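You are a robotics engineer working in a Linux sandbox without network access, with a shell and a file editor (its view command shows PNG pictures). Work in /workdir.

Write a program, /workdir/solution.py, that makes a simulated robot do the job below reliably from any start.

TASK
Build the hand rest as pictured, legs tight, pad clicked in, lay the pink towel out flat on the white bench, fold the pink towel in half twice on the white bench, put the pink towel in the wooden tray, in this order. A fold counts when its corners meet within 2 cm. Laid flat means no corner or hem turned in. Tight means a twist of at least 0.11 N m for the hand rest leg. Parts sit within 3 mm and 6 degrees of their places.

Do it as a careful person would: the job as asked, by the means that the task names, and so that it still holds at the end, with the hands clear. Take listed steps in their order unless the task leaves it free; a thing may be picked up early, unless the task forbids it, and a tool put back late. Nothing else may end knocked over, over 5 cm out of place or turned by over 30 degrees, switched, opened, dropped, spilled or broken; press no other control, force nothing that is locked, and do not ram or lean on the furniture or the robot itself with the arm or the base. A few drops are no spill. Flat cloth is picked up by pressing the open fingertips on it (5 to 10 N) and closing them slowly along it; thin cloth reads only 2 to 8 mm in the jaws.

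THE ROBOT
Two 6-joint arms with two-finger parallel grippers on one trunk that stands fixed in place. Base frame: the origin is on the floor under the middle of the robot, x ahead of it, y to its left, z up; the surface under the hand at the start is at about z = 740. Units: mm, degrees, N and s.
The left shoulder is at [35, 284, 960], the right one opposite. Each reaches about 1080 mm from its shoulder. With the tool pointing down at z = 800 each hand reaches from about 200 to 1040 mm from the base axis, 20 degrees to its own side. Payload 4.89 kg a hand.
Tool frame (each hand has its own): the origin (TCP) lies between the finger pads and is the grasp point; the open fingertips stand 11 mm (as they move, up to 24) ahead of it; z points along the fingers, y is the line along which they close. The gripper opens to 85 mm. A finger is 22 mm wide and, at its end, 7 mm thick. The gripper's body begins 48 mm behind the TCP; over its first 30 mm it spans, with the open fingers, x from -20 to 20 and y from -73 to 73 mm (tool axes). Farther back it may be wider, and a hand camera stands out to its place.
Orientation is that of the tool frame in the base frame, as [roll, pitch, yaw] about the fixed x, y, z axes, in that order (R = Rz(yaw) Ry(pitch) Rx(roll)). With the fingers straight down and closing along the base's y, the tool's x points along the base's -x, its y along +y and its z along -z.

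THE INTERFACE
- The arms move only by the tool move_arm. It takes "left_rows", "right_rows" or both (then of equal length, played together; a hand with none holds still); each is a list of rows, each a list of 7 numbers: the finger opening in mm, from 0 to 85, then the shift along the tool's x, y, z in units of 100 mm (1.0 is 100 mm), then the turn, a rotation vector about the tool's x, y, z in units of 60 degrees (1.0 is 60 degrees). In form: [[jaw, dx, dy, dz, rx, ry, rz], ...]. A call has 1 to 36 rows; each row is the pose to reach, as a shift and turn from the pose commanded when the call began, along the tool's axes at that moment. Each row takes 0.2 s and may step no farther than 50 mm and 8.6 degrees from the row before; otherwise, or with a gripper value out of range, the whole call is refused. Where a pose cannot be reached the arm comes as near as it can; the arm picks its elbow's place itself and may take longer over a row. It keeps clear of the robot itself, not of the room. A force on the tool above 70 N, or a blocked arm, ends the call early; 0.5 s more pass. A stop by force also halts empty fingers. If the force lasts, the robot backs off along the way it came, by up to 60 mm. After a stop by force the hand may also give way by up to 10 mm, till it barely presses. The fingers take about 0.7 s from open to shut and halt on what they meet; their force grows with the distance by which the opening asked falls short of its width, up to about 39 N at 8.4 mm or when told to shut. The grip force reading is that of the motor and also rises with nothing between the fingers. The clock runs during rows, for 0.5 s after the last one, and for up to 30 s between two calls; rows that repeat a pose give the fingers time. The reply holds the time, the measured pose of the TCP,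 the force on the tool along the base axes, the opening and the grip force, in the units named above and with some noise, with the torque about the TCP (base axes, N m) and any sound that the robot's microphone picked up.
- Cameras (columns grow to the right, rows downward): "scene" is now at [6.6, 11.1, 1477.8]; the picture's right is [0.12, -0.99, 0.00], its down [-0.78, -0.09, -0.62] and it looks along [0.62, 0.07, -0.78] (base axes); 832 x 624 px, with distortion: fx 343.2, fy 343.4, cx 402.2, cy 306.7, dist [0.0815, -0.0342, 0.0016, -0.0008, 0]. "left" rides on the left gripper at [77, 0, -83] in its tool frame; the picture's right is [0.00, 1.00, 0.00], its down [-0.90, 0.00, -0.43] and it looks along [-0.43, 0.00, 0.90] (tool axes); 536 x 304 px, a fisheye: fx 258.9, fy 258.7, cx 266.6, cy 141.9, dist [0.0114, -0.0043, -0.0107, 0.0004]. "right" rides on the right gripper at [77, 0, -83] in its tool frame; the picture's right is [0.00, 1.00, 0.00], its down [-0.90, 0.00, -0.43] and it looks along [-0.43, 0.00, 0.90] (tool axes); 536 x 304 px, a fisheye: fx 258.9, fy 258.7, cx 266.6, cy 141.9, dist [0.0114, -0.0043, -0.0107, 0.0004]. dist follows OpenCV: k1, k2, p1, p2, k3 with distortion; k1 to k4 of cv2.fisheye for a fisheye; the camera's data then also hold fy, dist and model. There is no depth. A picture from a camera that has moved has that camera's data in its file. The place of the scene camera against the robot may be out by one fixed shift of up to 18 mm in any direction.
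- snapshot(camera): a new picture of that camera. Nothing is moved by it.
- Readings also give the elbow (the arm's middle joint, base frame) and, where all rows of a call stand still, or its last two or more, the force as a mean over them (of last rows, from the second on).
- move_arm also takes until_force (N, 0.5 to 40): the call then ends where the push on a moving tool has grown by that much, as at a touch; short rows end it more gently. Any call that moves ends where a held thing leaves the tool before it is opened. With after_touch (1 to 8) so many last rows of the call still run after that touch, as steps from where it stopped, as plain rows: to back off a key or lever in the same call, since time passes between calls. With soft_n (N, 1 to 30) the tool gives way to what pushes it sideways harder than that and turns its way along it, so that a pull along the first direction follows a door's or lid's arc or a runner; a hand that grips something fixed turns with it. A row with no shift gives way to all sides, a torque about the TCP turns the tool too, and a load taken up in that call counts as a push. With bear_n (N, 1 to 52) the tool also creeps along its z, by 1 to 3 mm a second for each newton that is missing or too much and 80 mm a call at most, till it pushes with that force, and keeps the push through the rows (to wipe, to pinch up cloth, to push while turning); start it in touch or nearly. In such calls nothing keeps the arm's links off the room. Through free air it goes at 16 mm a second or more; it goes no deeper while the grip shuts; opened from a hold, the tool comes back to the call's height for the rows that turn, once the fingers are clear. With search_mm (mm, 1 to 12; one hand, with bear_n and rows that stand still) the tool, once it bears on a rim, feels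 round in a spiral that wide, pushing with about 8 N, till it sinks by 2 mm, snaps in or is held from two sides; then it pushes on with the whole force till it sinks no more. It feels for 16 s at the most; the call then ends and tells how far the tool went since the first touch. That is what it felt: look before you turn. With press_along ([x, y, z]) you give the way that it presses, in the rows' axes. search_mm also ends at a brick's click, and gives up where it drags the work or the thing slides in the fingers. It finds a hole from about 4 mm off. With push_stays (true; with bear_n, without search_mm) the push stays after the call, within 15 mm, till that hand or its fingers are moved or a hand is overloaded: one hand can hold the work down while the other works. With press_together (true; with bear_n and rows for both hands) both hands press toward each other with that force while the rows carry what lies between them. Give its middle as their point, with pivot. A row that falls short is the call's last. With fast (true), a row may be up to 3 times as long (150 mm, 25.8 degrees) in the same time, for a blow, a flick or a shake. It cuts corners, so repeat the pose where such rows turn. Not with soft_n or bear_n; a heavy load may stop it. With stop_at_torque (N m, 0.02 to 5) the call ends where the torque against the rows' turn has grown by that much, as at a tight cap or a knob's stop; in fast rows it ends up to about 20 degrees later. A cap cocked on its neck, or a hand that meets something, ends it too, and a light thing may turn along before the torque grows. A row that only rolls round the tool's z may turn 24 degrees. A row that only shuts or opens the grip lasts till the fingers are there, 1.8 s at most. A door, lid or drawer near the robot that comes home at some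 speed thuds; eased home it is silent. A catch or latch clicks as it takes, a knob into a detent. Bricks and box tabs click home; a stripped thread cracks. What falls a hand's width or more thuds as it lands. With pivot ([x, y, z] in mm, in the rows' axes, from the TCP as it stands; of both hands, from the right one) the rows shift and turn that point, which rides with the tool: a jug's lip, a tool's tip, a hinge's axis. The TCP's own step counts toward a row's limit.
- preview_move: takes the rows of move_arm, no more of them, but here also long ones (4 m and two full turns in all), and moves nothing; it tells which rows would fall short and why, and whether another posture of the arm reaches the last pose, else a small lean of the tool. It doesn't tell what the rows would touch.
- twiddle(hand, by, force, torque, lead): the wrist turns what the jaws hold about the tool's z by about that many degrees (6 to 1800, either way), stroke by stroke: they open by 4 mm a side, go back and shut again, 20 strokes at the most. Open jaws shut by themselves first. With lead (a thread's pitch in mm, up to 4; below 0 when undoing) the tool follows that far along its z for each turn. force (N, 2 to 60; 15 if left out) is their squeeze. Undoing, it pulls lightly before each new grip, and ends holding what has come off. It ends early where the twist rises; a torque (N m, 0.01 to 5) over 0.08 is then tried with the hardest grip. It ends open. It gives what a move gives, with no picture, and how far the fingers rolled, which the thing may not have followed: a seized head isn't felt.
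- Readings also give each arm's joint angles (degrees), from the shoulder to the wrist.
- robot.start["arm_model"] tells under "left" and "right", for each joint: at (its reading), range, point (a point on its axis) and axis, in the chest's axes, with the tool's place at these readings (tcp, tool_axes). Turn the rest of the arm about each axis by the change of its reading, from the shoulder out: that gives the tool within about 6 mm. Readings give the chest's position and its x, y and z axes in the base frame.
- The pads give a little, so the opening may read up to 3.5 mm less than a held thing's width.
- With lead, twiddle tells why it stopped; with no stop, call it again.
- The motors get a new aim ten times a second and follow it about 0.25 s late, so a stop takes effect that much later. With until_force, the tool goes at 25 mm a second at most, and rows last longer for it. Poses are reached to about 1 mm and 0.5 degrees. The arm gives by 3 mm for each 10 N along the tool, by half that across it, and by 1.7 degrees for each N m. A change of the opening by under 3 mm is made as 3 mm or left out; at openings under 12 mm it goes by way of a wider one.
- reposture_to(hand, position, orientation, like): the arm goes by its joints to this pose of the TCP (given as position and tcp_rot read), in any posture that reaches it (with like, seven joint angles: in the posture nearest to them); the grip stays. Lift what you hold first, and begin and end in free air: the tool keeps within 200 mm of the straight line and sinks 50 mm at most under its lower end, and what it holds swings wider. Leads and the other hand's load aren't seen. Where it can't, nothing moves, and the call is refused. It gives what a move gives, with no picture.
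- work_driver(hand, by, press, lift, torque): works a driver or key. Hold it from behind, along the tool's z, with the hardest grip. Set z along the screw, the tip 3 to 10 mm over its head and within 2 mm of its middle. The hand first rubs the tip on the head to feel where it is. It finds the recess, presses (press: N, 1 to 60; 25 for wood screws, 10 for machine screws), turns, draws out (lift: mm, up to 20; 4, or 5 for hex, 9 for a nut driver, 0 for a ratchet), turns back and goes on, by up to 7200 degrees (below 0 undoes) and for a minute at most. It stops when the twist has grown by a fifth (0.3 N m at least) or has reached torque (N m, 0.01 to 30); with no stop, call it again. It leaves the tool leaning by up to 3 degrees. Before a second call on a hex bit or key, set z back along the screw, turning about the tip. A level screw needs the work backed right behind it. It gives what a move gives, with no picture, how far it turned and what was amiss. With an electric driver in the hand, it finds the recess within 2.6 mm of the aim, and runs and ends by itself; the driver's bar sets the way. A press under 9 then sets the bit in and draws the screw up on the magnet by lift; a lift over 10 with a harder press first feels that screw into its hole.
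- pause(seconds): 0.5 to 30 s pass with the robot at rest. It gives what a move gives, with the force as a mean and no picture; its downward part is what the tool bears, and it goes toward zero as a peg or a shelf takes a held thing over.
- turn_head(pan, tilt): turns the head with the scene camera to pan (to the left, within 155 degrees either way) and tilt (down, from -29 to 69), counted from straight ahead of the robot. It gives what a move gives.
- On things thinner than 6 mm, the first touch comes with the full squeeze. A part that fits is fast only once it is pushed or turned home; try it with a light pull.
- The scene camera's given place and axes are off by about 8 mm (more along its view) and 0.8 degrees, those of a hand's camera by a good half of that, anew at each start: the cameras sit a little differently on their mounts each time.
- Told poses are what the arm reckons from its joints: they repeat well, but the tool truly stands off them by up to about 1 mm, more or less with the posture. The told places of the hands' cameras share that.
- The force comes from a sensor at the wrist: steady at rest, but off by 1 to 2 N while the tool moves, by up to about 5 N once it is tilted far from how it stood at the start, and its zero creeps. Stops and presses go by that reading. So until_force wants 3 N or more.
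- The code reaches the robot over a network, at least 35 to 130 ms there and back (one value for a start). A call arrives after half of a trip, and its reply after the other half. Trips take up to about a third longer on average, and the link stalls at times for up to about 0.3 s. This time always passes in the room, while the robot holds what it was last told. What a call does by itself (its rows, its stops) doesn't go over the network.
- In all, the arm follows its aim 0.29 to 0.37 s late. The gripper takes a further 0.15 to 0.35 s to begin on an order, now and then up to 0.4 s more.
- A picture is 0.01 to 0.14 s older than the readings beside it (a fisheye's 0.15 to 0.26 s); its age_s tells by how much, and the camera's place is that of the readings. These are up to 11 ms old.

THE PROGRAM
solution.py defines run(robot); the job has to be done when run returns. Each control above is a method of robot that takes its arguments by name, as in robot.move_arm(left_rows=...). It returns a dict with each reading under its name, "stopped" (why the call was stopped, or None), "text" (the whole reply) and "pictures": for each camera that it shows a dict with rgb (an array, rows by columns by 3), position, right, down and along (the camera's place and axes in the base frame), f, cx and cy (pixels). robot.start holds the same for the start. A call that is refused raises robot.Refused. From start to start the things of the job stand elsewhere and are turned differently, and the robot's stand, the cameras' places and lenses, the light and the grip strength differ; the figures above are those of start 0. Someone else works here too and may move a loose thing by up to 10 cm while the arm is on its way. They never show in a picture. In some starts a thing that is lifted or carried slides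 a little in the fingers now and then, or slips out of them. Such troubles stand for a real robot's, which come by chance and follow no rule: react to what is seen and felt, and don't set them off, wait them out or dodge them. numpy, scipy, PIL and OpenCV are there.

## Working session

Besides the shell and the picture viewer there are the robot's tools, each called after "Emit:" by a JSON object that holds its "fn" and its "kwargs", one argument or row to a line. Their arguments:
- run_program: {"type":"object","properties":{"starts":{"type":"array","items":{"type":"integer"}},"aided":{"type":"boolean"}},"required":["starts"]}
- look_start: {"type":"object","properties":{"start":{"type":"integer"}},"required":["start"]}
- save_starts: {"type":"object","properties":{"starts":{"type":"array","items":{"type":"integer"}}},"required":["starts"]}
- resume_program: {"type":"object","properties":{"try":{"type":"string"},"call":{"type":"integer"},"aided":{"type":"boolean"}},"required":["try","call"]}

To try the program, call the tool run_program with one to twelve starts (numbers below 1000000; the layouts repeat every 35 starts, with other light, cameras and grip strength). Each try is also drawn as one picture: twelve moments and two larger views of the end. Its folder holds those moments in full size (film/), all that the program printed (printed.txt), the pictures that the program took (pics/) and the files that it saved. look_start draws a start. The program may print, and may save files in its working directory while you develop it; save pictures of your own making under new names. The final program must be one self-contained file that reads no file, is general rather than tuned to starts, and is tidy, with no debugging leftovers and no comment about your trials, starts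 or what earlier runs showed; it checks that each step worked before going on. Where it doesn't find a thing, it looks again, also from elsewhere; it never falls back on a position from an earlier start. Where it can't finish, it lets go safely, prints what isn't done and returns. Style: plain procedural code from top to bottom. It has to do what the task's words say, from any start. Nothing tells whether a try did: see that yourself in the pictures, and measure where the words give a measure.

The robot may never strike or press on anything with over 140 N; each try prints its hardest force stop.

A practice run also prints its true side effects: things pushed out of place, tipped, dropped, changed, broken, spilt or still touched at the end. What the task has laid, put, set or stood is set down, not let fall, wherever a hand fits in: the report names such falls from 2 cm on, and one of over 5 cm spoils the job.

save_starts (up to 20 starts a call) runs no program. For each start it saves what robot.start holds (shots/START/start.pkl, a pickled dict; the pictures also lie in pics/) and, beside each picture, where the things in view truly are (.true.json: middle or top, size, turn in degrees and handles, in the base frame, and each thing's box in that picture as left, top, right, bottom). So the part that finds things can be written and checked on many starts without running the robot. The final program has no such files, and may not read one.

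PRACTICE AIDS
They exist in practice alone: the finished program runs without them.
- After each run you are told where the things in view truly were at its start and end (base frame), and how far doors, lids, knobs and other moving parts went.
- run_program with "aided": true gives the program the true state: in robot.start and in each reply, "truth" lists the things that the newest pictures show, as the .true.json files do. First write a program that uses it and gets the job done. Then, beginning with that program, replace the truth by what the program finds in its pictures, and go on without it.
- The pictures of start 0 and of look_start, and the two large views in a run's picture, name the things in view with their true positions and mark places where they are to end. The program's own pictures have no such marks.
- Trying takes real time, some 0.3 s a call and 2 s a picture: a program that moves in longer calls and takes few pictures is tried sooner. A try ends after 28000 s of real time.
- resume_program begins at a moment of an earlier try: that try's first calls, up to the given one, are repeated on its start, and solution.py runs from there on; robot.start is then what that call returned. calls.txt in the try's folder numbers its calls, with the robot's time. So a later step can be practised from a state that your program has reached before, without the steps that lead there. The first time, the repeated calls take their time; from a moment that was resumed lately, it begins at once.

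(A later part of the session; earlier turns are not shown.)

```bash
cd /workdir; bash dev/R 042; echo; echo ======; bash dev/R 029; ls runs | cut -d_ -f1 | uniq -c | tail -20
```

```text
## 247 spans: 445 241 247 244 352 
variant -5 -8
f=1 384x145 s14 top57 F1 [-2,6,5] [-2,5,9] yaw 0 vis [[-2,3],[2,2]]
f=2 194x142 s10 top73 F2 w8/6 gap12 spread 18 [[-1,7,5],[-16,8,11],[-2,4,20]] slid [6,-16] 9
f=2 189x135 s11 top81 TR w12 gap0 spread 25 [[-16,3,0],[-25,2,2],[-17,0,13]] off [7,3] 8/-29
## 248 spans: 291 243 161 223 325 340 
variant -16 -8
f=1 388x144 s10 top57 F1 [-5,0,5] [-8,4,14] yaw 0 vis [[-6,-1],[4,2]]
f=2 200x141 s13 top71 F2 w8/11 gap0 spread 25 [[-5,0,5],[-25,-1,7],[-19,-1,19]] slid [9,-7] 6
f=2 192x132 s6 top78 TR w12 gap0 spread 26 [[-16,-3,0],[-26,1,0],[-25,-2,10]] off [2,2] 1/-15
## 251 spans: 417 230 152 122 216 0 
variant -5 -16
f=1 383x146 s10 top58 F1 [-4,7,5] [-4,6,6] yaw 0 vis [[-2,4],[4,2]]
f=2 194x144 s10 top75 F2 w9/7 gap18 spread 12 [[-4,7,5],[-5,7,21],[5,2,26]] slid [7,-10] 5
f=2 184x138 s13 top84 TR w13 gap14 spread 16 [[3,6,1],[-2,12,24],[13,9,34]] off [2,9] 9/11
## 253 spans: 322 352 0 235 231 225 
      #49 t100 {} l [669.4,96.9,828.7] F[0.9,-0.5,-0.6] w6.0 r [354.7,97.6,829.1] F[-0.4,0.1,1.2] w0.0 stopped in row 8 (right hand): the held thing left the tool; the commanded pose is now 
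variant -16 -16
f=1 385x147 s11 top53 F1 [-4,6,4] [-4,2,5] yaw 0 vis [[-4,4],[4,0]]
f=2 197x145 s10 top70 F2 w6/8 gap16 spread 17 [[-3,5,5],[-8,5,11],[9,7,18]] slid [2,-8] 7
f=2 198x137 s18 top86 TR w16 gap19 spread 23 [[-15,-5,0],[-11,3,9],[6,5,17]] off [0,7] 6/-11
## 256 spans: 451 443 208 244 
variant -16 -8
f=1 388x143 s10 top56 F1 [-8,3,3] [-8,5,3] yaw 1 vis [[-7,1],[4,2]]
f=2 198x142 s8 top70 F2 w9/7 gap16 spread 16 [[-9,3,4],[0,4,19],[7,-3,21]] slid [-1,-12] 8
f=None 199x135 s24 top85 TR w14 gap24 spread 23 [[-14,-5,1],[3,1,19],[10,-4,22]] off [-1,4] 2/5
## 258 spans: 452 225 167 130 0 216 338 
variant -10 -16
f=1 385x146 s13 top57 F1 [-8,7,5] [-4,3,10] yaw 0 vis [[-4,4],[5,3]]
f=2 198x146 s10 top70 F2 w7/9 gap6 spread 20 [[-7,8,5],[-18,9,14],[-3,13,22]] slid [-1,-12] 9
      #199 t380 {} l [521.6,253.9,1159.8] F[0.5,0.0,-1.0] w4.0 r [348.2,119.5,1159.1] F[0.6,0.4,-0.3] w0.0 stopped in row 7 (right hand): the held thing left the tool; the commanded pose is 
## 262 spans: 439 220 218 174 224 221 202 229 
variant -5 -8
f=1 383x146 s8 top55 F1 [-1,2,6] [-2,2,8] yaw 0 vis [[-3,1],[1,2]]
f=None 182x141 s8 top86 F2 w8/7 gap29 spread 84 [[-1,2,6],[73,2,39],[82,-12,26]] slid [2,-14] 9
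## 264 spans: 441 227 156 304 351 371 
variant -10 -8
f=1 388x146 s11 top57 F1 [-7,6,5] [-8,5,14] yaw 0 vis [[-4,3],[0,1]]
f=2 197x145 s17 top71 F2 w8/7 gap4 spread 25 [[-7,5,4],[-24,7,4],[-19,1,16]] slid [6,-15] 8
f=2 191x135 s10 top79 TR w14 gap0 spread 21 [[-13,0,0],[-20,8,2],[-15,3,13]] off [1,-2] 3/28
## 265 spans: 450 239 0 369 117 348 
variant -5 -16
f=1 384x146 s11 top57 F1 [-5,9,5] [-4,6,10] yaw 0 vis [[-5,4],[4,2]]
f=2 196x144 s9 top71 F2 w7/6 gap10 spread 14 [[-6,8,6],[-12,6,17],[2,4,23]] slid [-3,-13] 10
f=2 193x136 s14 top80 TR w13 gap16 spread 16 [[-9,3,3],[-8,3,10],[7,1,23]] off [-1,11] 4/-13
      #169 t334 {} l [554.6,388.6,926.0] F[-0.1,-0.1,0.1] w40.0 r [544.3,235.5,923.2] F[0.2,-0.9,-0.3] w40.5 stopped in row 25 (left hand): the arm was blocked (forearm on something outside)
## 270 spans: 0 387 231 
variant -10 -16
f=1 385x144 s9 top55 F1 [-6,3,5] [-6,6,6] yaw 1 vis [[-4,3],[5,3]]
f=2 195x144 s8 top71 F2 w10/10 gap15 spread 16 [[-7,4,5],[0,5,17],[9,2,22]] slid [1,-8] 6
f=None 199x132 s17 top80 TR w14 gap27 spread 30 [[-12,-6,1],[9,6,16],[16,3,21]] off [-2,8] 5/23
## 272 spans: 120 139 348 243 203 364 118 
variant -10 -8
f=1 385x144 s11 top53 F1 [-1,4,5] [-3,0,10] yaw 0 vis [[-2,4],[0,2]]
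f=None 181x147 s12 top94 F2 w8/6 gap37 spread 74 [[-1,4,5],[65,11,51],[72,11,42]] slid [3,-17] 7
## 275 spans: 368 223 219 188 221 
variant -16 -16
f=1 385x145 s10 top54 F1 [-3,7,10] [-3,5,10] yaw 0 vis [[-6,6],[4,4]]
f=2 195x142 s9 top72 F2 w8/7 gap12 spread 14 [[-3,6,9],[-6,4,18],[8,0,29]] slid [1,-10] 7
f=2 187x134 s14 top93 TR w14 gap22 spread 23 [[-23,-1,6],[-18,4,19],[-1,2,44]] off [-4,8] 8/31

======
## 144 spans: 451 236 247 405 206 221 
variant {aside: 56, lean1: 42}
f=0 384x280 s8 open1.0 top750
f=1 385x144 s12 open0.51 top767 FOLD1 [1,6,5] [-2,6,16] vis [-1,1,9,-1]
f=1 380x144 s16 open0.5 top772 ROSS spread 376 [[2,6,5],[369,-19,4],[376,-1,-1]] slid [12,-5]
f=1 382x142 s16 open0.5 top776 ROSS spread 371 [[1,5,5],[365,-27,5],[371,6,-1]] slid [19,-11]
f=None 380x143 s20 open0.5 top777 ROSS spread 369 [[2,5,5],[362,-26,5],[369,8,-1]] slid [26,-24]
f=0 384x278 s9 open1.0 top750
f=1 384x145 s10 open0.5 top767 FOLD1 [2,7,6] [1,2,6] vis [1,3,7,-4]
  stage 2 slid [13.0,-7.0]
  stage 3 slid [12.0,-7.0]
f=2 197x145 s12 open0.27 top778 ROSS spread 18 [[1,7,6],[-6,8,12],[12,9,23]] slid [1,-8]
f=2 183x141 s17 open0.25 top782 TRAY spread 22 [[2,21,6],[-6,20,9],[6,21,30]] off [-7,-3] 5
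   PAT spread 22 [[1,21,6],[-6,20,9],[8,20,32]] top 783.0
   touch 759.8
   STROKE spread 43 [[-4,4,2],[-9,2,1],[-43,-5,23]] top 799.0
## 146 spans: 0 451 244 202 245 246 
variant {aside: 56, lean1: 42}
f=0 384x282 s6 open1.0 top753
f=1 385x142 s13 open0.51 top772 FOLD1 [4,11,5] [3,2,11] vis [-3,5,5,0]
  stage 2 slid [14.0,-6.0]
  stage 3 slid [10.0,-7.0]
f=2 196x142 s18 open0.26 top784 ROSS spread 21 [[5,10,5],[-7,8,12],[12,-1,26]] slid [-5,-10]
f=2 184x136 s15 open0.26 top790 TRAY spread 20 [[-3,15,0],[-6,19,6],[8,15,34]] off [7,-5] 5
   PAT spread 24 [[-4,19,0],[-7,23,5],[9,17,26]] top 784.0
   touch 759.6
   STROKE spread 30 [[-16,12,0],[-24,11,1],[-28,-9,14]] top 782.0
## 151 spans: 0 374 346 
variant {aside: 42, lean1: 42}
      #157 t476 {} l [517.4,255.6,805.8] F[-0.4,-0.2,-0.2] w4.0 r [514.7,100.1,802.7] F[-0.7,-0.2,-0.4] w0.3 stopped in row 3 (right hand): the held thing left the tool; the commanded pose i
f=0 383x282 s10 open0.99 top751
f=1 386x142 s15 open0.5 top768 FOLD1 [5,4,5] [3,-2,11] vis [-2,2,8,1]
  stage 2 slid [14.0,-7.0]
  stage 3 slid [14.0,-7.0]
f=2 198x145 s15 open0.26 top775 ROSS spread 18 [[5,3,5],[-3,4,11],[14,8,19]] slid [2,-11]
f=2 184x136 s12 open0.25 top789 TRAY spread 17 [[-9,8,4],[-13,10,9],[-1,15,33]] off [3,-16] 7
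   PAT spread 17 [[-11,10,3],[-13,12,9],[1,15,33]] top 783.0
   touch 759.3
   STROKE spread 18 [[-6,-1,1],[-11,-2,0],[-18,-2,7]] top 791.0
## 166 spans: 275 179 244 
variant {aside: 56, lean1: 48}
f=0 383x279 s6 open1.0 top749
f=1 385x144 s11 open0.5 top767 FOLD1 [2,8,8] [0,6,12] vis [-2,5,5,4]
  stage 2 slid [11.0,-6.0]
  stage 3 slid [11.0,-6.0]
f=2 196x142 s13 open0.26 top780 ROSS spread 18 [[2,8,7],[-3,3,17],[15,-2,24]] slid [0,-12]
f=2 191x138 s14 open0.26 top781 TRAY spread 22 [[-12,0,1],[-8,-9,10],[6,-13,32]] off [8,-2] 9
   PAT spread 23 [[-12,-1,4],[-8,-9,11],[8,-13,25]] top 777.0
   touch 759.3
   STROKE spread 50 [[-23,-5,0],[-33,-19,0],[-37,-33,11]] top 786.0
## 174 spans: 451 344 214 
variant {aside: 42, lean1: 48}
f=0 385x279 s7 open1.0 top748
f=1 383x143 s10 open0.52 top765 FOLD1 [1,7,7] [0,6,8] vis [-2,4,5,4]
  stage 2 slid [12.0,-7.0]
  stage 3 slid [12.0,-7.0]
f=2 194x143 s11 open0.26 top771 ROSS spread 16 [[2,6,7],[-8,2,14],[8,1,19]] slid [-2,-8]
f=2 193x131 s13 open0.26 top782 TRAY spread 16 [[-14,0,0],[-16,2,7],[-3,2,18]] off [5,-13] 3
   PAT spread 17 [[-15,0,0],[-17,3,8],[-3,3,18]] top 782.0
   touch 758.8
   STROKE spread 43 [[-30,-6,0],[-35,-9,0],[-41,-14,0]] top 798.0
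## 175 spans: 444 305 242 
variant {aside: 42, lean1: 42}
f=0 383x279 s8 open1.0 top750
f=1 385x143 s12 open0.52 top770 FOLD1 [-3,2,6] [-3,5,10] vis [-4,0,4,3]
  stage 2 slid [11.0,-9.0]
  stage 3 slid [11.0,-9.0]
f=2 196x140 s10 open0.26 top771 ROSS spread 15 [[-2,1,6],[-7,-2,13],[8,-3,20]] slid [1,-14]
f=2 191x132 s15 open0.26 top783 TRAY spread 14 [[-9,1,4],[-11,-1,10],[3,-3,19]] off [1,-3] 13
   PAT spread 14 [[-9,1,5],[-11,-1,10],[3,-3,19]] top 783.0
   touch 759.2
   STROKE spread 37 [[-13,0,1],[-23,-6,2],[-31,-20,-1]] top 794.0
## 176 spans: 428 250 209 178 195 195 181 244 
variant {aside: 56, lean1: 48}
      #182 t549 {} l [826.5,-54.1,827.9] F[-0.4,-0.5,-0.5] w4.3 r [405.7,-54.3,827.6] F[0.0,0.4,0.5] w0.0 stopped in row 6 (right hand): the held thing left the tool; the commanded pose is n
f=0 385x279 s7 open1.0 top751
f=1 385x144 s10 open0.52 top761 FOLD1 [4,6,12] [2,0,11] vis [-2,4,6,3]
  stage 2 slid [12.0,-7.0]
  stage 3 slid [12.0,-7.0]
f=2 197x143 s10 open0.27 top772 ROSS spread 20 [[3,7,9],[-6,5,16],[13,-1,26]] slid [-1,-13]
f=2 191x133 s10 open0.26 top780 TRAY spread 16 [[-6,7,5],[-11,7,10],[4,1,27]] off [9,3] 3
   PAT spread 16 [[-6,7,5],[-11,7,10],[4,1,28]] top 779.0
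   touch 759.3
   STROKE spread 48 [[-21,1,1],[-35,-3,0],[-46,-14,8]] top 784.0
## 177 spans: 448 230 
variant {aside: 42, lean1: 48}
f=0 384x279 s8 open1.0 top748
f=1 382x143 s12 open0.51 top771 FOLD1 [-2,9,5] [-3,5,5] vis [-3,6,1,5]
  stage 2 slid [8.0,-6.0]
  stage 3 slid [7.0,-6.0]
f=2 194x141 s8 open0.26 top777 ROSS spread 17 [[-2,9,5],[1,4,19],[13,0,25]] slid [-2,-10]
f=2 184x136 s19 open0.25 top794 TRAY spread 13 [[-6,10,0],[-9,10,40],[4,8,45]] off [5,-5] 8
   PAT spread 17 [[-8,14,0],[-11,9,36],[6,6,42]] top 791.0
   touch 758.7
   STROKE spread 34 [[-7,9,0],[-29,0,14],[-32,-11,10]] top 785.0
## 178 spans: 283 0 231 198 330 214 337 242 
variant {aside: 56, lean1: 42}
f=0 384x280 s7 open1.0 top749
f=1 384x143 s13 open0.51 top765 FOLD1 [-2,2,8] [-3,7,8] vis [-3,2,4,-0]
  stage 2 slid [10.0,-4.0]
  stage 3 slid [10.0,-4.0]
f=2 202x141 s9 open0.26 top775 ROSS spread 31 [[-1,2,8],[6,-1,13],[30,-4,20]] slid [9,-4]
f=2 192x136 s16 open0.26 top790 TRAY spread 32 [[-2,11,5],[12,16,32],[28,15,33]] off [8,3] 2
   PAT spread 36 [[-2,15,3],[13,19,25],[30,19,27]] top 789.0
   touch 759.2
   STROKE spread 24 [[-10,19,-2],[0,24,24],[7,22,30]] top 789.0
## 183 spans: 271 220 346 227 219 193 
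variant {aside: 42, lean1: 48}
f=0 382x280 s7 open1.0 top747
f=1 384x143 s10 open0.51 top764 FOLD1 [0,6,5] [0,4,8] vis [3,5,8,2]
  stage 2 slid [11.0,-6.0]
  stage 3 slid [11.0,-6.0]
f=2 193x148 s9 open0.27 top770 ROSS spread 17 [[0,6,5],[4,11,18],[16,5,22]] slid [-1,-14]
f=2 184x136 s13 open0.25 top792 TRAY spread 18 [[-5,7,3],[-10,15,29],[1,9,41]] off [6,-8] 9
   PAT spread 25 [[-6,17,0],[-4,25,13],[6,19,22]] top 778.0
   touch 758.9
   STROKE spread 25 [[-5,7,0],[-23,8,2],[-25,-1,6]] top 783.0
## 193 spans: 0 192 240 
variant {aside: 42, lean1: 42}
f=0 384x280 s6 open1.0 top748
f=1 385x142 s13 open0.52 top773 FOLD1 [1,6,5] [3,5,8] vis [-1,3,8,2]
  stage 2 slid [12.0,-8.0]
  stage 3 slid [12.0,-8.0]
f=2 195x145 s11 open0.27 top772 ROSS spread 18 [[2,7,5],[-1,7,14],[17,6,23]] slid [4,-9]
f=2 181x138 s15 open0.25 top800 TRAY spread 22 [[-15,7,19],[-11,11,29],[7,7,51]] off [4,-11] 7
   PAT spread 21 [[-14,12,0],[-13,17,9],[0,16,30]] top 785.0
   touch 759.3
   STROKE spread 37 [[-16,3,0],[-35,3,5],[-37,3,29]] top 783.0
## 195 spans: 
variant {aside: 56, lean1: 48}
GIVEUP Traceback (most recent call last):
    raise RuntimeError(trouble)
RuntimeError: the pad does not go into the deck
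      1 023
      1 024
      1 025
     12 026
      1 027
      1 028
     12 029
      1 030
      1 031
      1 032
      1 033
      1 034
     12 035
      1 036
      1 037
      1 038
      1 039
      1 040
      1 041
     12 042
```

```bash
cd /workdir; cat dev/mont.py dev/crop.py; ls runs/042_start247/pics | tail -12; tail -25 runs/042_start247/log.txt; tail -1 runs/042_start247/towel.jsonl | cut -c1-1500
```

```text
#!/usr/bin/env python3
# mont.py out cols scale [-r] files...
import sys, cv2, numpy as np, os
out, cols, sc = sys.argv[1], int(sys.argv[2]), float(sys.argv[3])
fs = sys.argv[4:]
rot = False
if fs[0] == '-r': rot = True; fs = fs[1:]
ims = []
for f in fs:
    im = cv2.imread(f)
    if rot: im = cv2.rotate(im, cv2.ROTATE_180)
    im = cv2.resize(im, None, fx=sc, fy=sc, interpolation=cv2.INTER_CUBIC if sc > 1 else cv2.INTER_AREA)
    parts = f.split('/')
    lab = (parts[1][:3] + ' ' if parts[0] == 'runs' else '') + os.path.basename(f)[:-4]
    cv2.putText(im, lab, (4, 14), 0, 0.5, (0, 0, 0), 3); cv2.putText(im, lab, (4, 14), 0, 0.5, (0, 255, 255), 1)
    ims.append(im)
H = max(i.shape[0] for i in ims); W = max(i.shape[1] for i in ims)
rows = (len(ims) + cols - 1)//cols
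M = np.zeros((rows*H, cols*W, 3), np.uint8)
for k, i in enumerate(ims):
    M[k//cols*H:k//cols*H+i.shape[0], k % cols*W:k % cols*W+i.shape[1]] = i
cv2.imwrite(out, M)
import cv2, numpy as np, sys
ims=[]
for f in sys.argv[1:]:
    im=cv2.imread(f)
    if im is None: print(f); continue
    r=im.astype(float); m=(r[...,2]>1.2*r[...,1])&(r[...,0]>r[...,1]*1.03)&(r[...,0]<r[...,2]*.95)&(r[...,2]>80)
    y,x=np.nonzero(m); cx,cy=(int(np.median(x)),int(np.median(y))) if len(x) else (268,100)
    im=cv2.copyMakeBorder(im,100,100,100,100,0)[cy+25:cy+175,cx:cx+200]
    ims.append(cv2.resize(im,None,fx=2.2,fy=2.2,interpolation=cv2.INTER_CUBIC))
while len(ims)%3: ims.append(ims[0]*0)
cv2.imwrite('w/m.png',np.vstack([np.hstack(ims[i:i+3]) for i in range(0,len(ims),3)]))
257_left.json
257_left.png
259_left.json
259_left.png
261_left.json
261_left.png
262_left.json
262_left.png
264_left.json
264_left.png
266_left.json
266_left.png
 find_tray () -> [539.9,502.6,-28.7]
      TRUE towel [[646,514,976],[640,520,975],[651,511,1014],[622,506,968]] [1015.0, 0.09]
      TRUE towel [[647,514,900],[640,519,900],[652,511,938],[622,506,893]] [939.0, 0.09]
      TRUE towel [[594,542,871],[588,547,870],[599,538,909],[570,534,861]] [910.0, 0.16]
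      TRUE towel [[556,563,827],[549,568,827],[565,556,864],[534,557,815]] [864.0, 0.2]
      TRUE towel [[535,574,809],[529,579,809],[544,567,846],[515,569,795]] [846.0, 0.21]
      TRUE towel [[481,594,749],[472,596,751],[498,585,807],[496,587,749]] [814.0, 0.25]
      TRUE towel [[482,595,749],[473,598,751],[480,593,762],[496,587,749]] [781.0, 0.26]
      #220 snap left
      #222 snap left
      #224 snap left
      #225 snap left
   match_block (<(165, 165)> <(165, 165, 2)> (270 200)) -> ([537.7,498.0,-27.0] 0.50072163)
  spot_tray (<pic>) -> None
      #227 snap left
   match_block (<(165, 165)> <(165, 165, 2)> (270 200)) -> ([539.3,502.3,-30.0] 0.66152817)
   fit ((<pic>) <(8, 3)> [539.3,502.3,-30.0] yellowness) -> ([537.7,501.9,-28.7] 0.95)
  spot_tray (<pic>) -> [537.7,501.9,-28.7]
 find_tray () -> [537.7,501.9,-28.7]
 rectangle (<(307, 2)>) -> ([545.4,502.2,-20.7] [189.4,135.2] 10.89)
 rectangle (<(307, 2)>) -> ([545.4,502.2,-20.7] [189.4,135.2] 10.89)
 rectangle (<(307, 2)>) -> ([545.4,502.2,-20.7] [189.4,135.2] 10.89)
      #229 snap left
RESULT f=2 189x135 s11 top81 TR w12 gap0 spread 25 [[-16,3,0],[-25,2,2],[-17,0,13]] off [7,3] 8/-29
put_in_tray (<(324, 2)>) -> True
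[229, {"name": "pink towel", "centre": [546.0, 505.0, 760.0], "corners": [[438.0, 476.0, 749.0], [601.0, 408.0, 767.0], [657.0, 529.0, 758.0], [473.0, 598.0, 751.0]], "top_z": 781.0, "own_corners": [[482.0, 595.0, 749.0], [473.0, 598.0, 751.0], [480.0, 593.0, 762.0], [496.0, 587.0, 749.0]], "lies_open": 0.26}]
```

```bash
cd /workdir; fs=""; for s in 247 248 264 251 265 253 256 270 275; do n=$(grep -B1 "RESULT.* TR " runs/042_start$s/log.txt | grep -o "#[0-9]* snap" | head -1 | tr -dc 0-9); echo $s $n $(ls runs/042_start$s/pics/*.png | tail -1); fs="$fs $(ls runs/042_start$s/pics/*.png | tail -1)"; done; python3 dev/mont.py w/m.png 3 1.2 $fs
```

```text
247 229 runs/042_start247/pics/266_left.png
248 152 runs/042_start248/pics/312_left.png
264 153 runs/042_start264/pics/312_left.png
251 153 runs/042_start251/pics/305_left.png
265 155 runs/042_start265/pics/325_left.png
253 155 runs/042_start253/pics/311_left.png
256 209 runs/042_start256/pics/245_left.png
270 178 runs/042_start270/pics/212_left.png
275 224 runs/042_start275/pics/262_left.png
```

View /workdir/w/m.png

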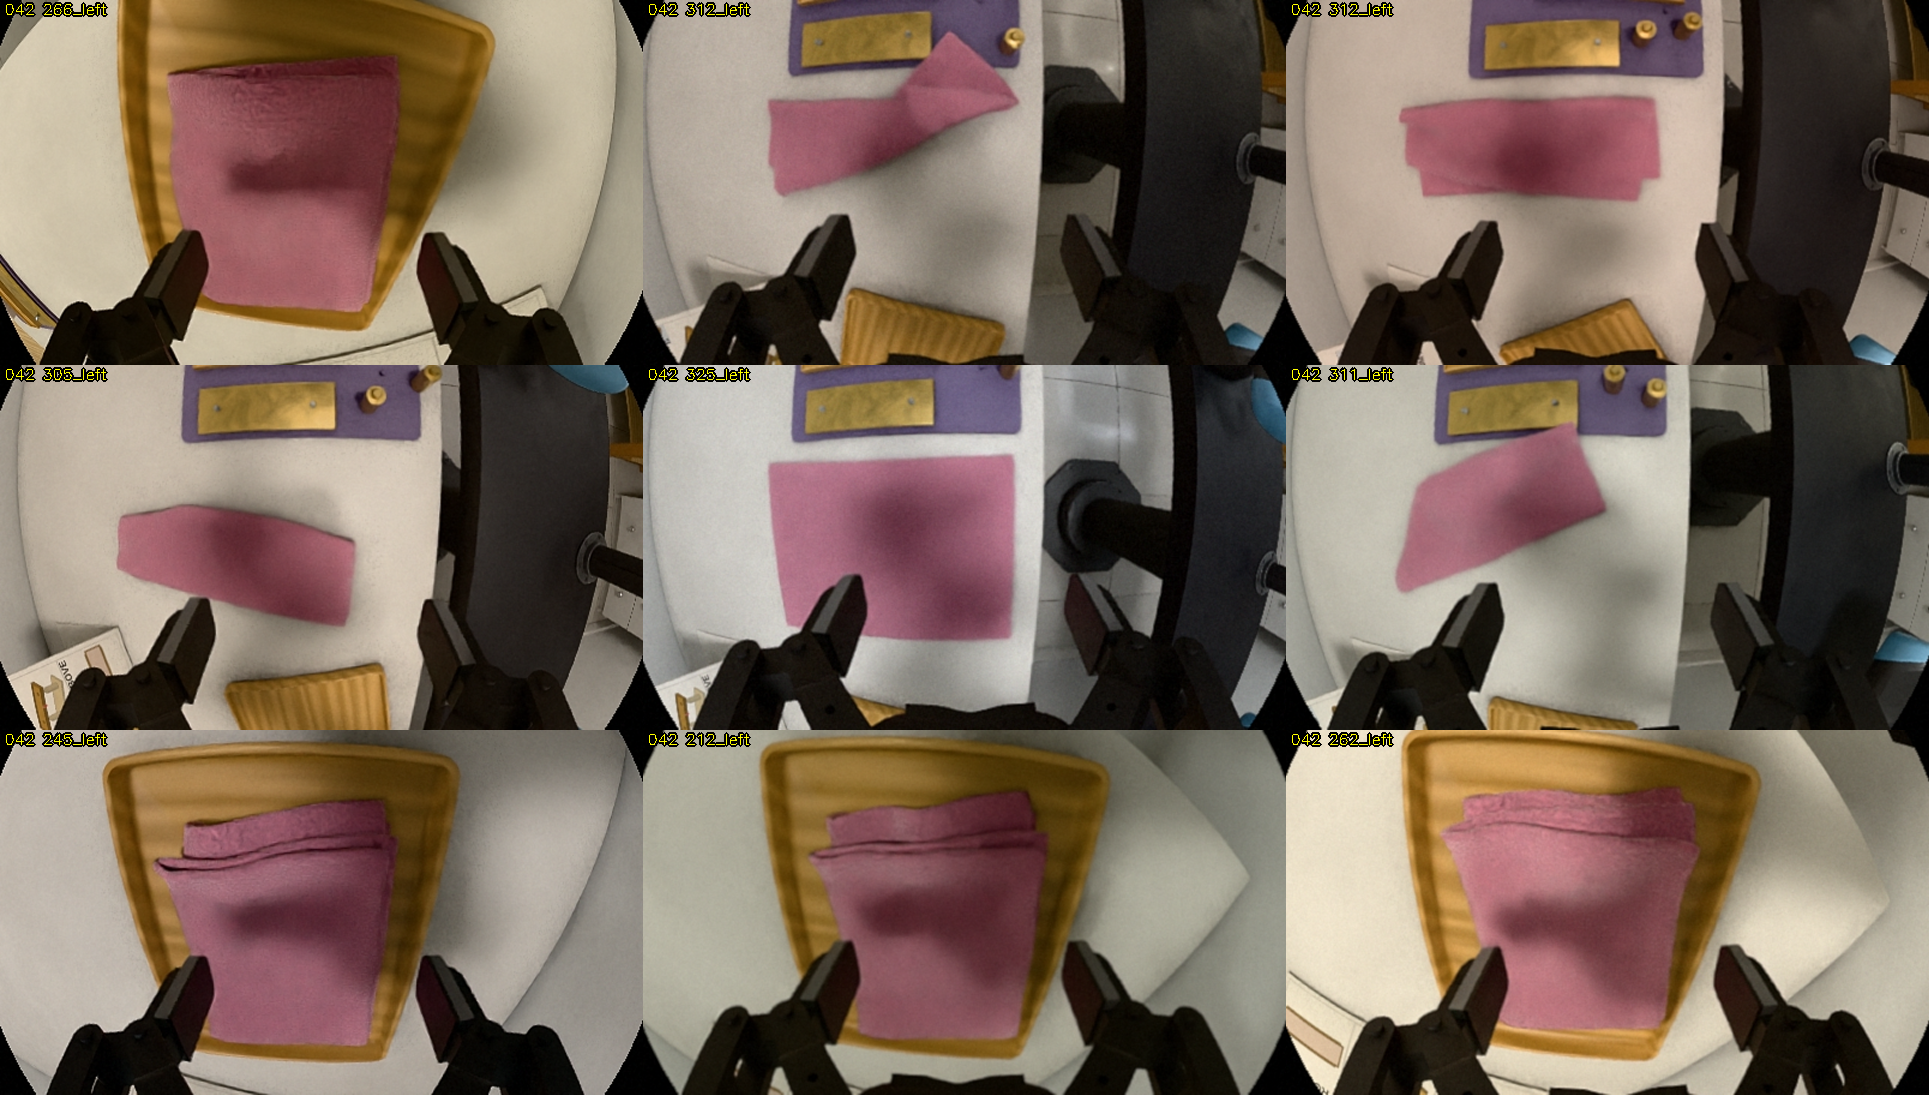

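```bash
cd /workdir; grep -n -i "stroke\|dress" dev/*.py | cut -c1-220 | head -30; for r in 027 028 030 031 032 033 034 036 037 038 039 040 041; do echo "== $r"; grep -h "RESULT" runs/${r}_*/log.txt | cut -c1-170 | head -14; done
```

```text
dev/carries.py:45:def dress(P, x, y, dx, dy, n=3, w=0, yaw=-90):
dev/carries.py:50:    print(rep(f'dress {dx},{dy} n{n}'), 'z%.0f' % z, _s(f), 'A', _s(tc()[0][state['order'][0]]), 'top', tc()[1]['top_z'])
dev/q.py:77:def dress(P, x, y, dx, dy, n=3, w=0, yaw=-90):
dev/q.py:82:    print(rep(f'dress {dx},{dy} n{n}'), 'z%.0f' % z, _s(f), 'A', _s(tc()[0][state['order'][0]]), 'top', tc()[1]['top_z'])
dev/v2.py:24:    move({'left': [P(110, 35, z + 4), P(15, 35, z + 4), P(15, 35, 810)]}, step=10); _rep('STROKE', place)
dev/y5.py:77:def dress(P, x, y, dx, dy, n=3, w=0, yaw=-90):
dev/y5.py:82:    print(rep(f'dress {dx},{dy} n{n}'), 'z%.0f' % z, _s(f), 'A', _s(tc()[0][state['order'][0]]), 'top', tc()[1]['top_z'])
dev/y5.py:86:    dress(P, 50 - L, W - 35, -8, 0, 0)
dev/y5.py:87:    dress(P, 50 - L, W - 35, -8, 0, 0)
dev/y5.py:88:    dress(P, 50 - L, W - 35, 16, 0, 0)
dev/y5.py:89:    dress(P, 50 - L, W - 35, 0, 8, 0)
dev/y5.py:90:    dress(P, 100 - L, W - 35, -10, 0, 0)
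dev/y5.py:91:    dress(P, 50 - L, W - 35, -8, 0, 8)
dev/y6.py:77:def dress(P, x, y, dx, dy, n=3, w=0, yaw=-90):
dev/y6.py:82:    print(rep(f'dress {dx},{dy} n{n}'), 'z%.0f' % z, _s(f), 'A', _s(tc()[0][state['order'][0]]), 'top', tc()[1]['top_z'])
dev/y6.py:93:    dress(P, 20, 10, 12, -4, 0)
dev/y6.py:94:    dress(P, 32, 6, 12, -4, 0)
dev/y6.py:95:    dress(P, -30, 30, 0, 0, 0)
dev/y6.py:96:    dress(P, 20, 10, 0, -10, 0)
== 027
RESULT 0 800 [(-100, 0), (-60, 0), (0, 0), (60, 0), (90, 0), (130, 0), (170, 0)]
RESULT 0 855 [(-100, 0), (-60, 0), (0, 0), (60, 0), (90, 0), (130, 0), (170, 0)]
RESULT 0 905 [(-100, 0), (-60, 1), (0, 1), (60, 0), (90, 1), (130, 1), (170, 1)]
RESULT 20 800 [(-100, 0), (-60, 0), (0, 0), (60, 0), (90, 0), (130, 0), (170, 0)]
RESULT 20 855 [(-100, 0), (-60, 0), (0, 0), (60, 0), (90, 0), (130, 0), (170, 1)]
RESULT 20 905 [(-100, 1), (-60, 0), (0, 0), (60, 0), (90, 0), (130, 1), (170, 1)]
RESULT 45 800 [(-100, 0), (-60, 0), (0, 0), (60, 0), (90, 0), (130, 0), (170, 1)]
RESULT 45 855 [(-100, 1), (-60, 0), (0, 0), (60, 0), (90, 0), (130, 1), (170, 1)]
RESULT 45 905 [(-100, 1), (-60, 0), (0, 0), (60, 0), (90, 0), (130, 1), (170, 1)]
RESULT right hand would fall short: row 1, 2, 3, 4 (row 1: the arm would meet the robot's body; short by 47.0 mm and 7.0 degrees; no clear posture reaches the last pose f
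RESULT right hand would fall short: row 1, 2, 3, 4 (row 1: the arm would meet the robot's body; short by 43.0 mm and 7.0 degrees; another posture of the arm reaches the l
RESULT right hand would fall short: row 1, 2, 3, 4 (row 1: the arm would meet the robot's body; short by 51.0 mm and 16.0 degrees; another posture of the arm reaches the 
== 028
== 030
RESULT layout 2 19:09:11
RESULT before         spread 17 [[-2,9,5],[1,4,19],[13,0,25]] 194x142 s8 top777 at [471,181,7] 19:09
RESULT    pinched    w9.0 from tip [[-160,49,-44],[-162,58,-39],[-158,55,-24],[-142,53,-18]]
RESULT    hanging    w8.6 from tip [[1,60,-188],[-3,76,-178],[-25,69,-156],[-28,76,-125]]
RESULT    laid       w8.6 from tip [[-161,71,-17],[-167,86,-16],[-158,78,3],[-134,82,8]]
RESULT crease         spread 33 [[-8,14,1],[2,7,19],[25,14,25]] 204x141 s11 top771 at [18,3,0] 19:12
RESULT    pinched    w7.4 from tip [[-162,46,-43],[-169,61,-42],[-159,54,-24],[-134,61,-18]]
RESULT    hanging    w7.4 from tip [[0,55,-190],[7,74,-182],[-20,60,-164],[-23,73,-128]]
RESULT    laid       w7.4 from tip [[-166,51,-17],[-177,69,-17],[-170,52,2],[-141,66,7]]
RESULT crease         spread 36 [[-12,17,0],[-4,1,18],[24,16,24]] 206x142 s15 top776 at [17,5,-3] 19:15
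== 031
RESULT layout 34 19:46:07
RESULT before         spread 16 [[2,6,7],[-8,2,14],[8,1,19]] 196x142 s8 top771 at [425,94,9] 19:46
RESULT    pinched    w17.6 from tip [[-9,27,-15],[-17,32,-9],[-23,27,-8],[-19,28,22]]
RESULT hem in place   spread 14 [[0,13,7],[-8,12,14],[4,8,31]] 192x142 s16 top783 at [-44,-2,13] 19:47
RESULT    pinched    w16.4 from tip [[-7,23,-4],[-16,35,5],[-21,31,7],[-12,33,44]]
RESULT    hanging    w16.4 from tip [[-3,24,-3],[-9,36,7],[-14,32,10],[0,32,49]]
RESULT    laid       w16.4 from tip [[-2,22,-4],[-8,37,2],[-13,34,4],[-9,35,45]]
RESULT hem            spread 23 [[0,5,6],[8,10,11],[22,9,17]] 192x147 s8 top771 at [-5,6,8] 19:51
== 032
RESULT layout 34 19:59:49
RESULT before         spread 16 [[2,6,7],[-8,2,14],[8,1,19]] 195x142 s8 top771 at [424,93,9] 19:59
RESULT    pinched    w11.5 from tip [[-101,79,-32],[-99,84,-25],[-108,81,-18],[-92,79,-13]]
RESULT    laid       w11.5 from tip [[-102,85,-19],[-101,91,-12],[-109,86,-5],[-92,86,0]]
RESULT edge drag      spread 16 [[1,5,7],[-7,1,14],[9,0,19]] 196x142 s12 top771 at [9,-9,11] 20:01
RESULT    pinched    w11.5 from tip [[-103,84,-32],[-102,89,-25],[-110,85,-19],[-93,86,-13]]
RESULT    hanging    w11.5 from tip [[-71,-2,-123],[-71,4,-119],[-86,8,-109],[-79,24,-95]]
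RESULT    laid       w11.2 from tip [[-75,104,-15],[-81,109,-12],[-91,104,-1],[-76,103,15]]
RESULT edge hang      spread 16 [[-7,7,2],[-16,1,12],[-2,3,29]] 178x131 s17 top788 at [-18,-18,5] 20:04
RESULT reach (400, -295) 1110 1110 1110 1110
RESULT reach (400, -245) 1110 1110 1110 1110
RESULT reach (450, -145) 1110 1110 0100 1110
RESULT reach (500, -145) 1110 1110 1110 1110
RESULT reach (550, -145) 1110 1110 1110 1010
== 033
RESULT layout 34 20:08:39
RESULT before         spread 16 [[2,6,7],[-8,2,14],[8,1,19]] 195x142 s7 top771 at [425,94,9] 20:08
RESULT    pinched    w9.2 from tip [[-83,38,-20],[-83,42,-13],[-99,28,11],[-82,24,22]]
RESULT    at rim     w9.2 from tip [[-72,48,-30],[-67,52,-24],[-84,50,-6],[-78,28,20]]
RESULT    over       w9.2 from tip [[-59,46,-47],[-53,51,-37],[-69,54,-25],[-77,30,16]]
RESULT    laid       w9.2 from tip [[-59,-3,-21],[-72,24,-21],[-97,30,4],[-79,25,22]]
RESULT long hems      spread 54 [[-12,28,0],[-40,36,19],[-22,39,25]] 178x136 s14 top783 at [-21,-12,12] 20:11
RESULT reach (400, -295) 11 11 11 11 11 10
RESULT reach (400, -245) 11 11 00 11 11 10
RESULT reach (450, -245) 11 11 00 11 11 10
RESULT reach (450, -195) 11 00 00 11 10 10
RESULT reach (450, -145) 10 00 00 10 10 10
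RESULT reach (500, -195) 11 10 10 10 10 10
RESULT reach (500, -145) 10 10 10 10 10 10
== 034
RESULT (400, -295) | near l ok ok ok | near r ok ok ok | fold2 ok ok ok ok
RESULT (400, -245) | near l ok ok ok | near r ok ok ok | fold2 ok ok ok ok
RESULT (450, -245) | near l ok ok ok | near r ok ok ok | fold2 ok ok ok ok
RESULT (450, -195) | near l ok ok l4:body+r4:joint_3_at_its | near r ok ok ok | fold2 ok ok ok ok
RESULT (450, -145) | near l ok r4:joint_3_at_its l4:body+r4:joint_3_at_its | near r ok ok ok | fold2 ok ok ok ok
RESULT (500, -245) | near l ok ok r4:joint_3_at_its | near r ok ok ok | fold2 ok ok ok ok
RESULT (500, -195) | near l ok ok r4:joint_3_at_its | near r ok ok ok | fold2 ok ok ok ok
RESULT (500, -145) | near l ok r4:joint_3_at_its r4:joint_3_at_its | near r ok ok ok | fold2 ok ok ok ok
RESULT (550, -245) | near l ok ok r4:joint_3_at_its | near r ok ok ok | fold2 ok ok ok ok
RESULT (550, -145) | near l r4:joint_3_at_its r4:joint_3_at_its r4:joint_3_at_its | near r ok ok ok | fold2 ok ok ok ok
RESULT (600, -345) | near l ok ok r4:joint_3_at_its | near r ok ok ok | fold2 ok ok ok ok
RESULT (600, -195) | near l r4:joint_3_at_its r4:joint_3_at_its r4:joint_3_at_its | near r ok ok ok | fold2 ok ok ok ok
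== 036
RESULT layout 34 22:07:47
RESULT before         spread 16 [[2,6,7],[-8,2,14],[8,1,19]] 196x141 s7 top771 at [425,94,9] 22:07
RESULT A [316.0,136.0,745.0]
RESULT dress -8,0 n0  spread 16 [[1,6,7],[-8,2,13],[9,3,19]] z753 [1.2,-0.5,3.1] A [308.0,133.0,745.0] top 770.0
RESULT dress -8,0 n0  spread 16 [[1,6,7],[-8,2,13],[9,4,19]] z754 [1.2,-0.1,3.4] A [300.0,131.0,745.0] top 770.0
RESULT dress 16,0 n0  spread 18 [[1,6,6],[-8,3,13],[11,3,19]] z754 [-1.7,-0.7,3.4] A [315.0,137.0,745.0] top 770.0
RESULT dress 0,8 n0   spread 17 [[1,6,6],[-8,3,13],[10,4,19]] z754 [0.3,-1.5,3.0] A [314.0,146.0,745.0] top 770.0
RESULT dress -10,0 n0 spread 16 [[1,7,7],[-6,4,13],[10,5,19]] z754 [1.0,-0.7,3.6] A [305.0,141.0,745.0] top 769.0
RESULT dress -8,0 n8  spread 16 [[1,6,7],[-7,3,13],[10,5,19]] z754 [1.8,0.4,5.6] A [298.0,139.0,745.0] top 769.0
RESULT after          spread 16 [[1,6,7],[-7,3,13],[10,4,19]] 197x142 s9 top769 at [-33,3,10] 22:12
== 037
RESULT layout 34 22:15:36
RESULT before         spread 16 [[2,6,7],[-8,2,14],[8,1,19]] 195x142 s8 top771 at [424,94,9] 22:15
RESULT    pinched    w17.6 from tip [[-8,28,-15],[-17,32,-9],[-22,27,-8],[-18,27,22]]
RESULT    laid       w17.3 from tip [[-3,29,-17],[-12,34,-10],[-18,29,-10],[-17,29,21]]
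RESULT released       spread 26 [[-13,9,3],[-26,5,9],[-17,5,31]] top 793.0
RESULT dress 12,-4 n0 spread 25 [[-12,8,3],[-25,3,10],[-15,5,32]] z760 [-2.2,0.3,2.5] A [406.0,425.0,749.0] top 792.0
RESULT dress 12,-4 n0 spread 23 [[-8,8,3],[-23,4,13],[-9,6,33]] z759 [-1.8,0.9,2.4] A [407.0,425.0,749.0] top 789.0
RESULT dress 0,0 n0   spread 19 [[-12,10,3],[-17,7,8],[-5,10,26]] z760 [-1.0,-0.2,3.0] A [401.0,422.0,749.0] top 785.0
RESULT dress 0,-10 n0 spread 18 [[-11,9,3],[-17,6,9],[-4,9,27]] z760 [-0.1,2.5,3.3] A [401.0,422.0,749.0] top 785.0
== 038
RESULT hem_to_tray(rim, end=-40, z=797, tl=0)
RESULT    pinched    w17.6 from tip [[-5,27,-13],[-14,34,-7],[-22,28,-7],[-20,26,22]]
RESULT    laid       w17.6 from tip [[-7,29,-13],[-13,35,-5],[-21,30,-5],[-15,28,24]]
RESULT released       spread 13 [[-7,2,4],[-9,2,10],[4,2,21]] top 788.0
RESULT end            spread 13 [[-7,2,4],[-9,2,10],[4,2,21]] top 788.0 A [371.0,417.0,749.0] size 122 179 22:26
== 039
RESULT hem_to_tray(rim, end=-45, z=785, tl=-20)
RESULT    pinched    w18.0 from tip [[-4,29,-8],[-14,33,-6],[-20,30,-7],[-19,27,22]]
RESULT    laid       w16.4 from tip [[-8,27,-10],[-16,32,1],[-22,28,3],[-9,25,27]]
RESULT released       spread 15 [[-10,-1,5],[-11,0,11],[4,-1,17]] top 781.0
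RESULT end            spread 15 [[-10,-1,5],[-11,0,11],[4,-1,17]] top 781.0 A [369.0,415.0,749.0] size 128 178 22:30
== 040
RESULT hem_to_tray(rim, end=-40, z=803, tl=-18)
RESULT    pinched    w18.0 from tip [[-4,29,-8],[-14,33,-6],[-20,30,-7],[-19,27,22]]
RESULT    laid       w16.7 from tip [[-9,28,-9],[-15,32,2],[-22,28,3],[-9,25,28]]
RESULT released       spread 12 [[-6,3,5],[-7,4,11],[6,3,17]] top 777.0
RESULT end            spread 12 [[-6,3,5],[-7,4,11],[6,3,17]] top 777.0 A [361.0,417.0,750.0] size 134 179 22:34
== 041
RESULT hem_to_tray(square_up(rim), end=-32, z=803, tl=-18)
RESULT    pinched    w18.0 from tip [[-4,29,-8],[-14,33,-6],[-20,30,-7],[-19,27,22]]
RESULT squared        spread 160 [[-6,1,6],[1,-31,10],[154,-2,29]] 195x143 s8 top806 at [-35,0,12] 22:37
RESULT    pinched    w14.0 from tip [[-16,29,-15],[-19,31,-9],[-7,1,-2],[75,41,-16]]
RESULT    laid       w13.1 from tip [[-26,28,-7],[-20,32,1],[-6,0,1],[204,-35,-48]]
RESULT released       spread 282 [[10,9,7],[13,-34,15],[276,-58,7]] top 799.0
RESULT end            spread 282 [[10,9,7],[13,-34,15],[276,-58,7]] top 799.0 A [373.0,417.0,751.0] size 102 264 22:41
```

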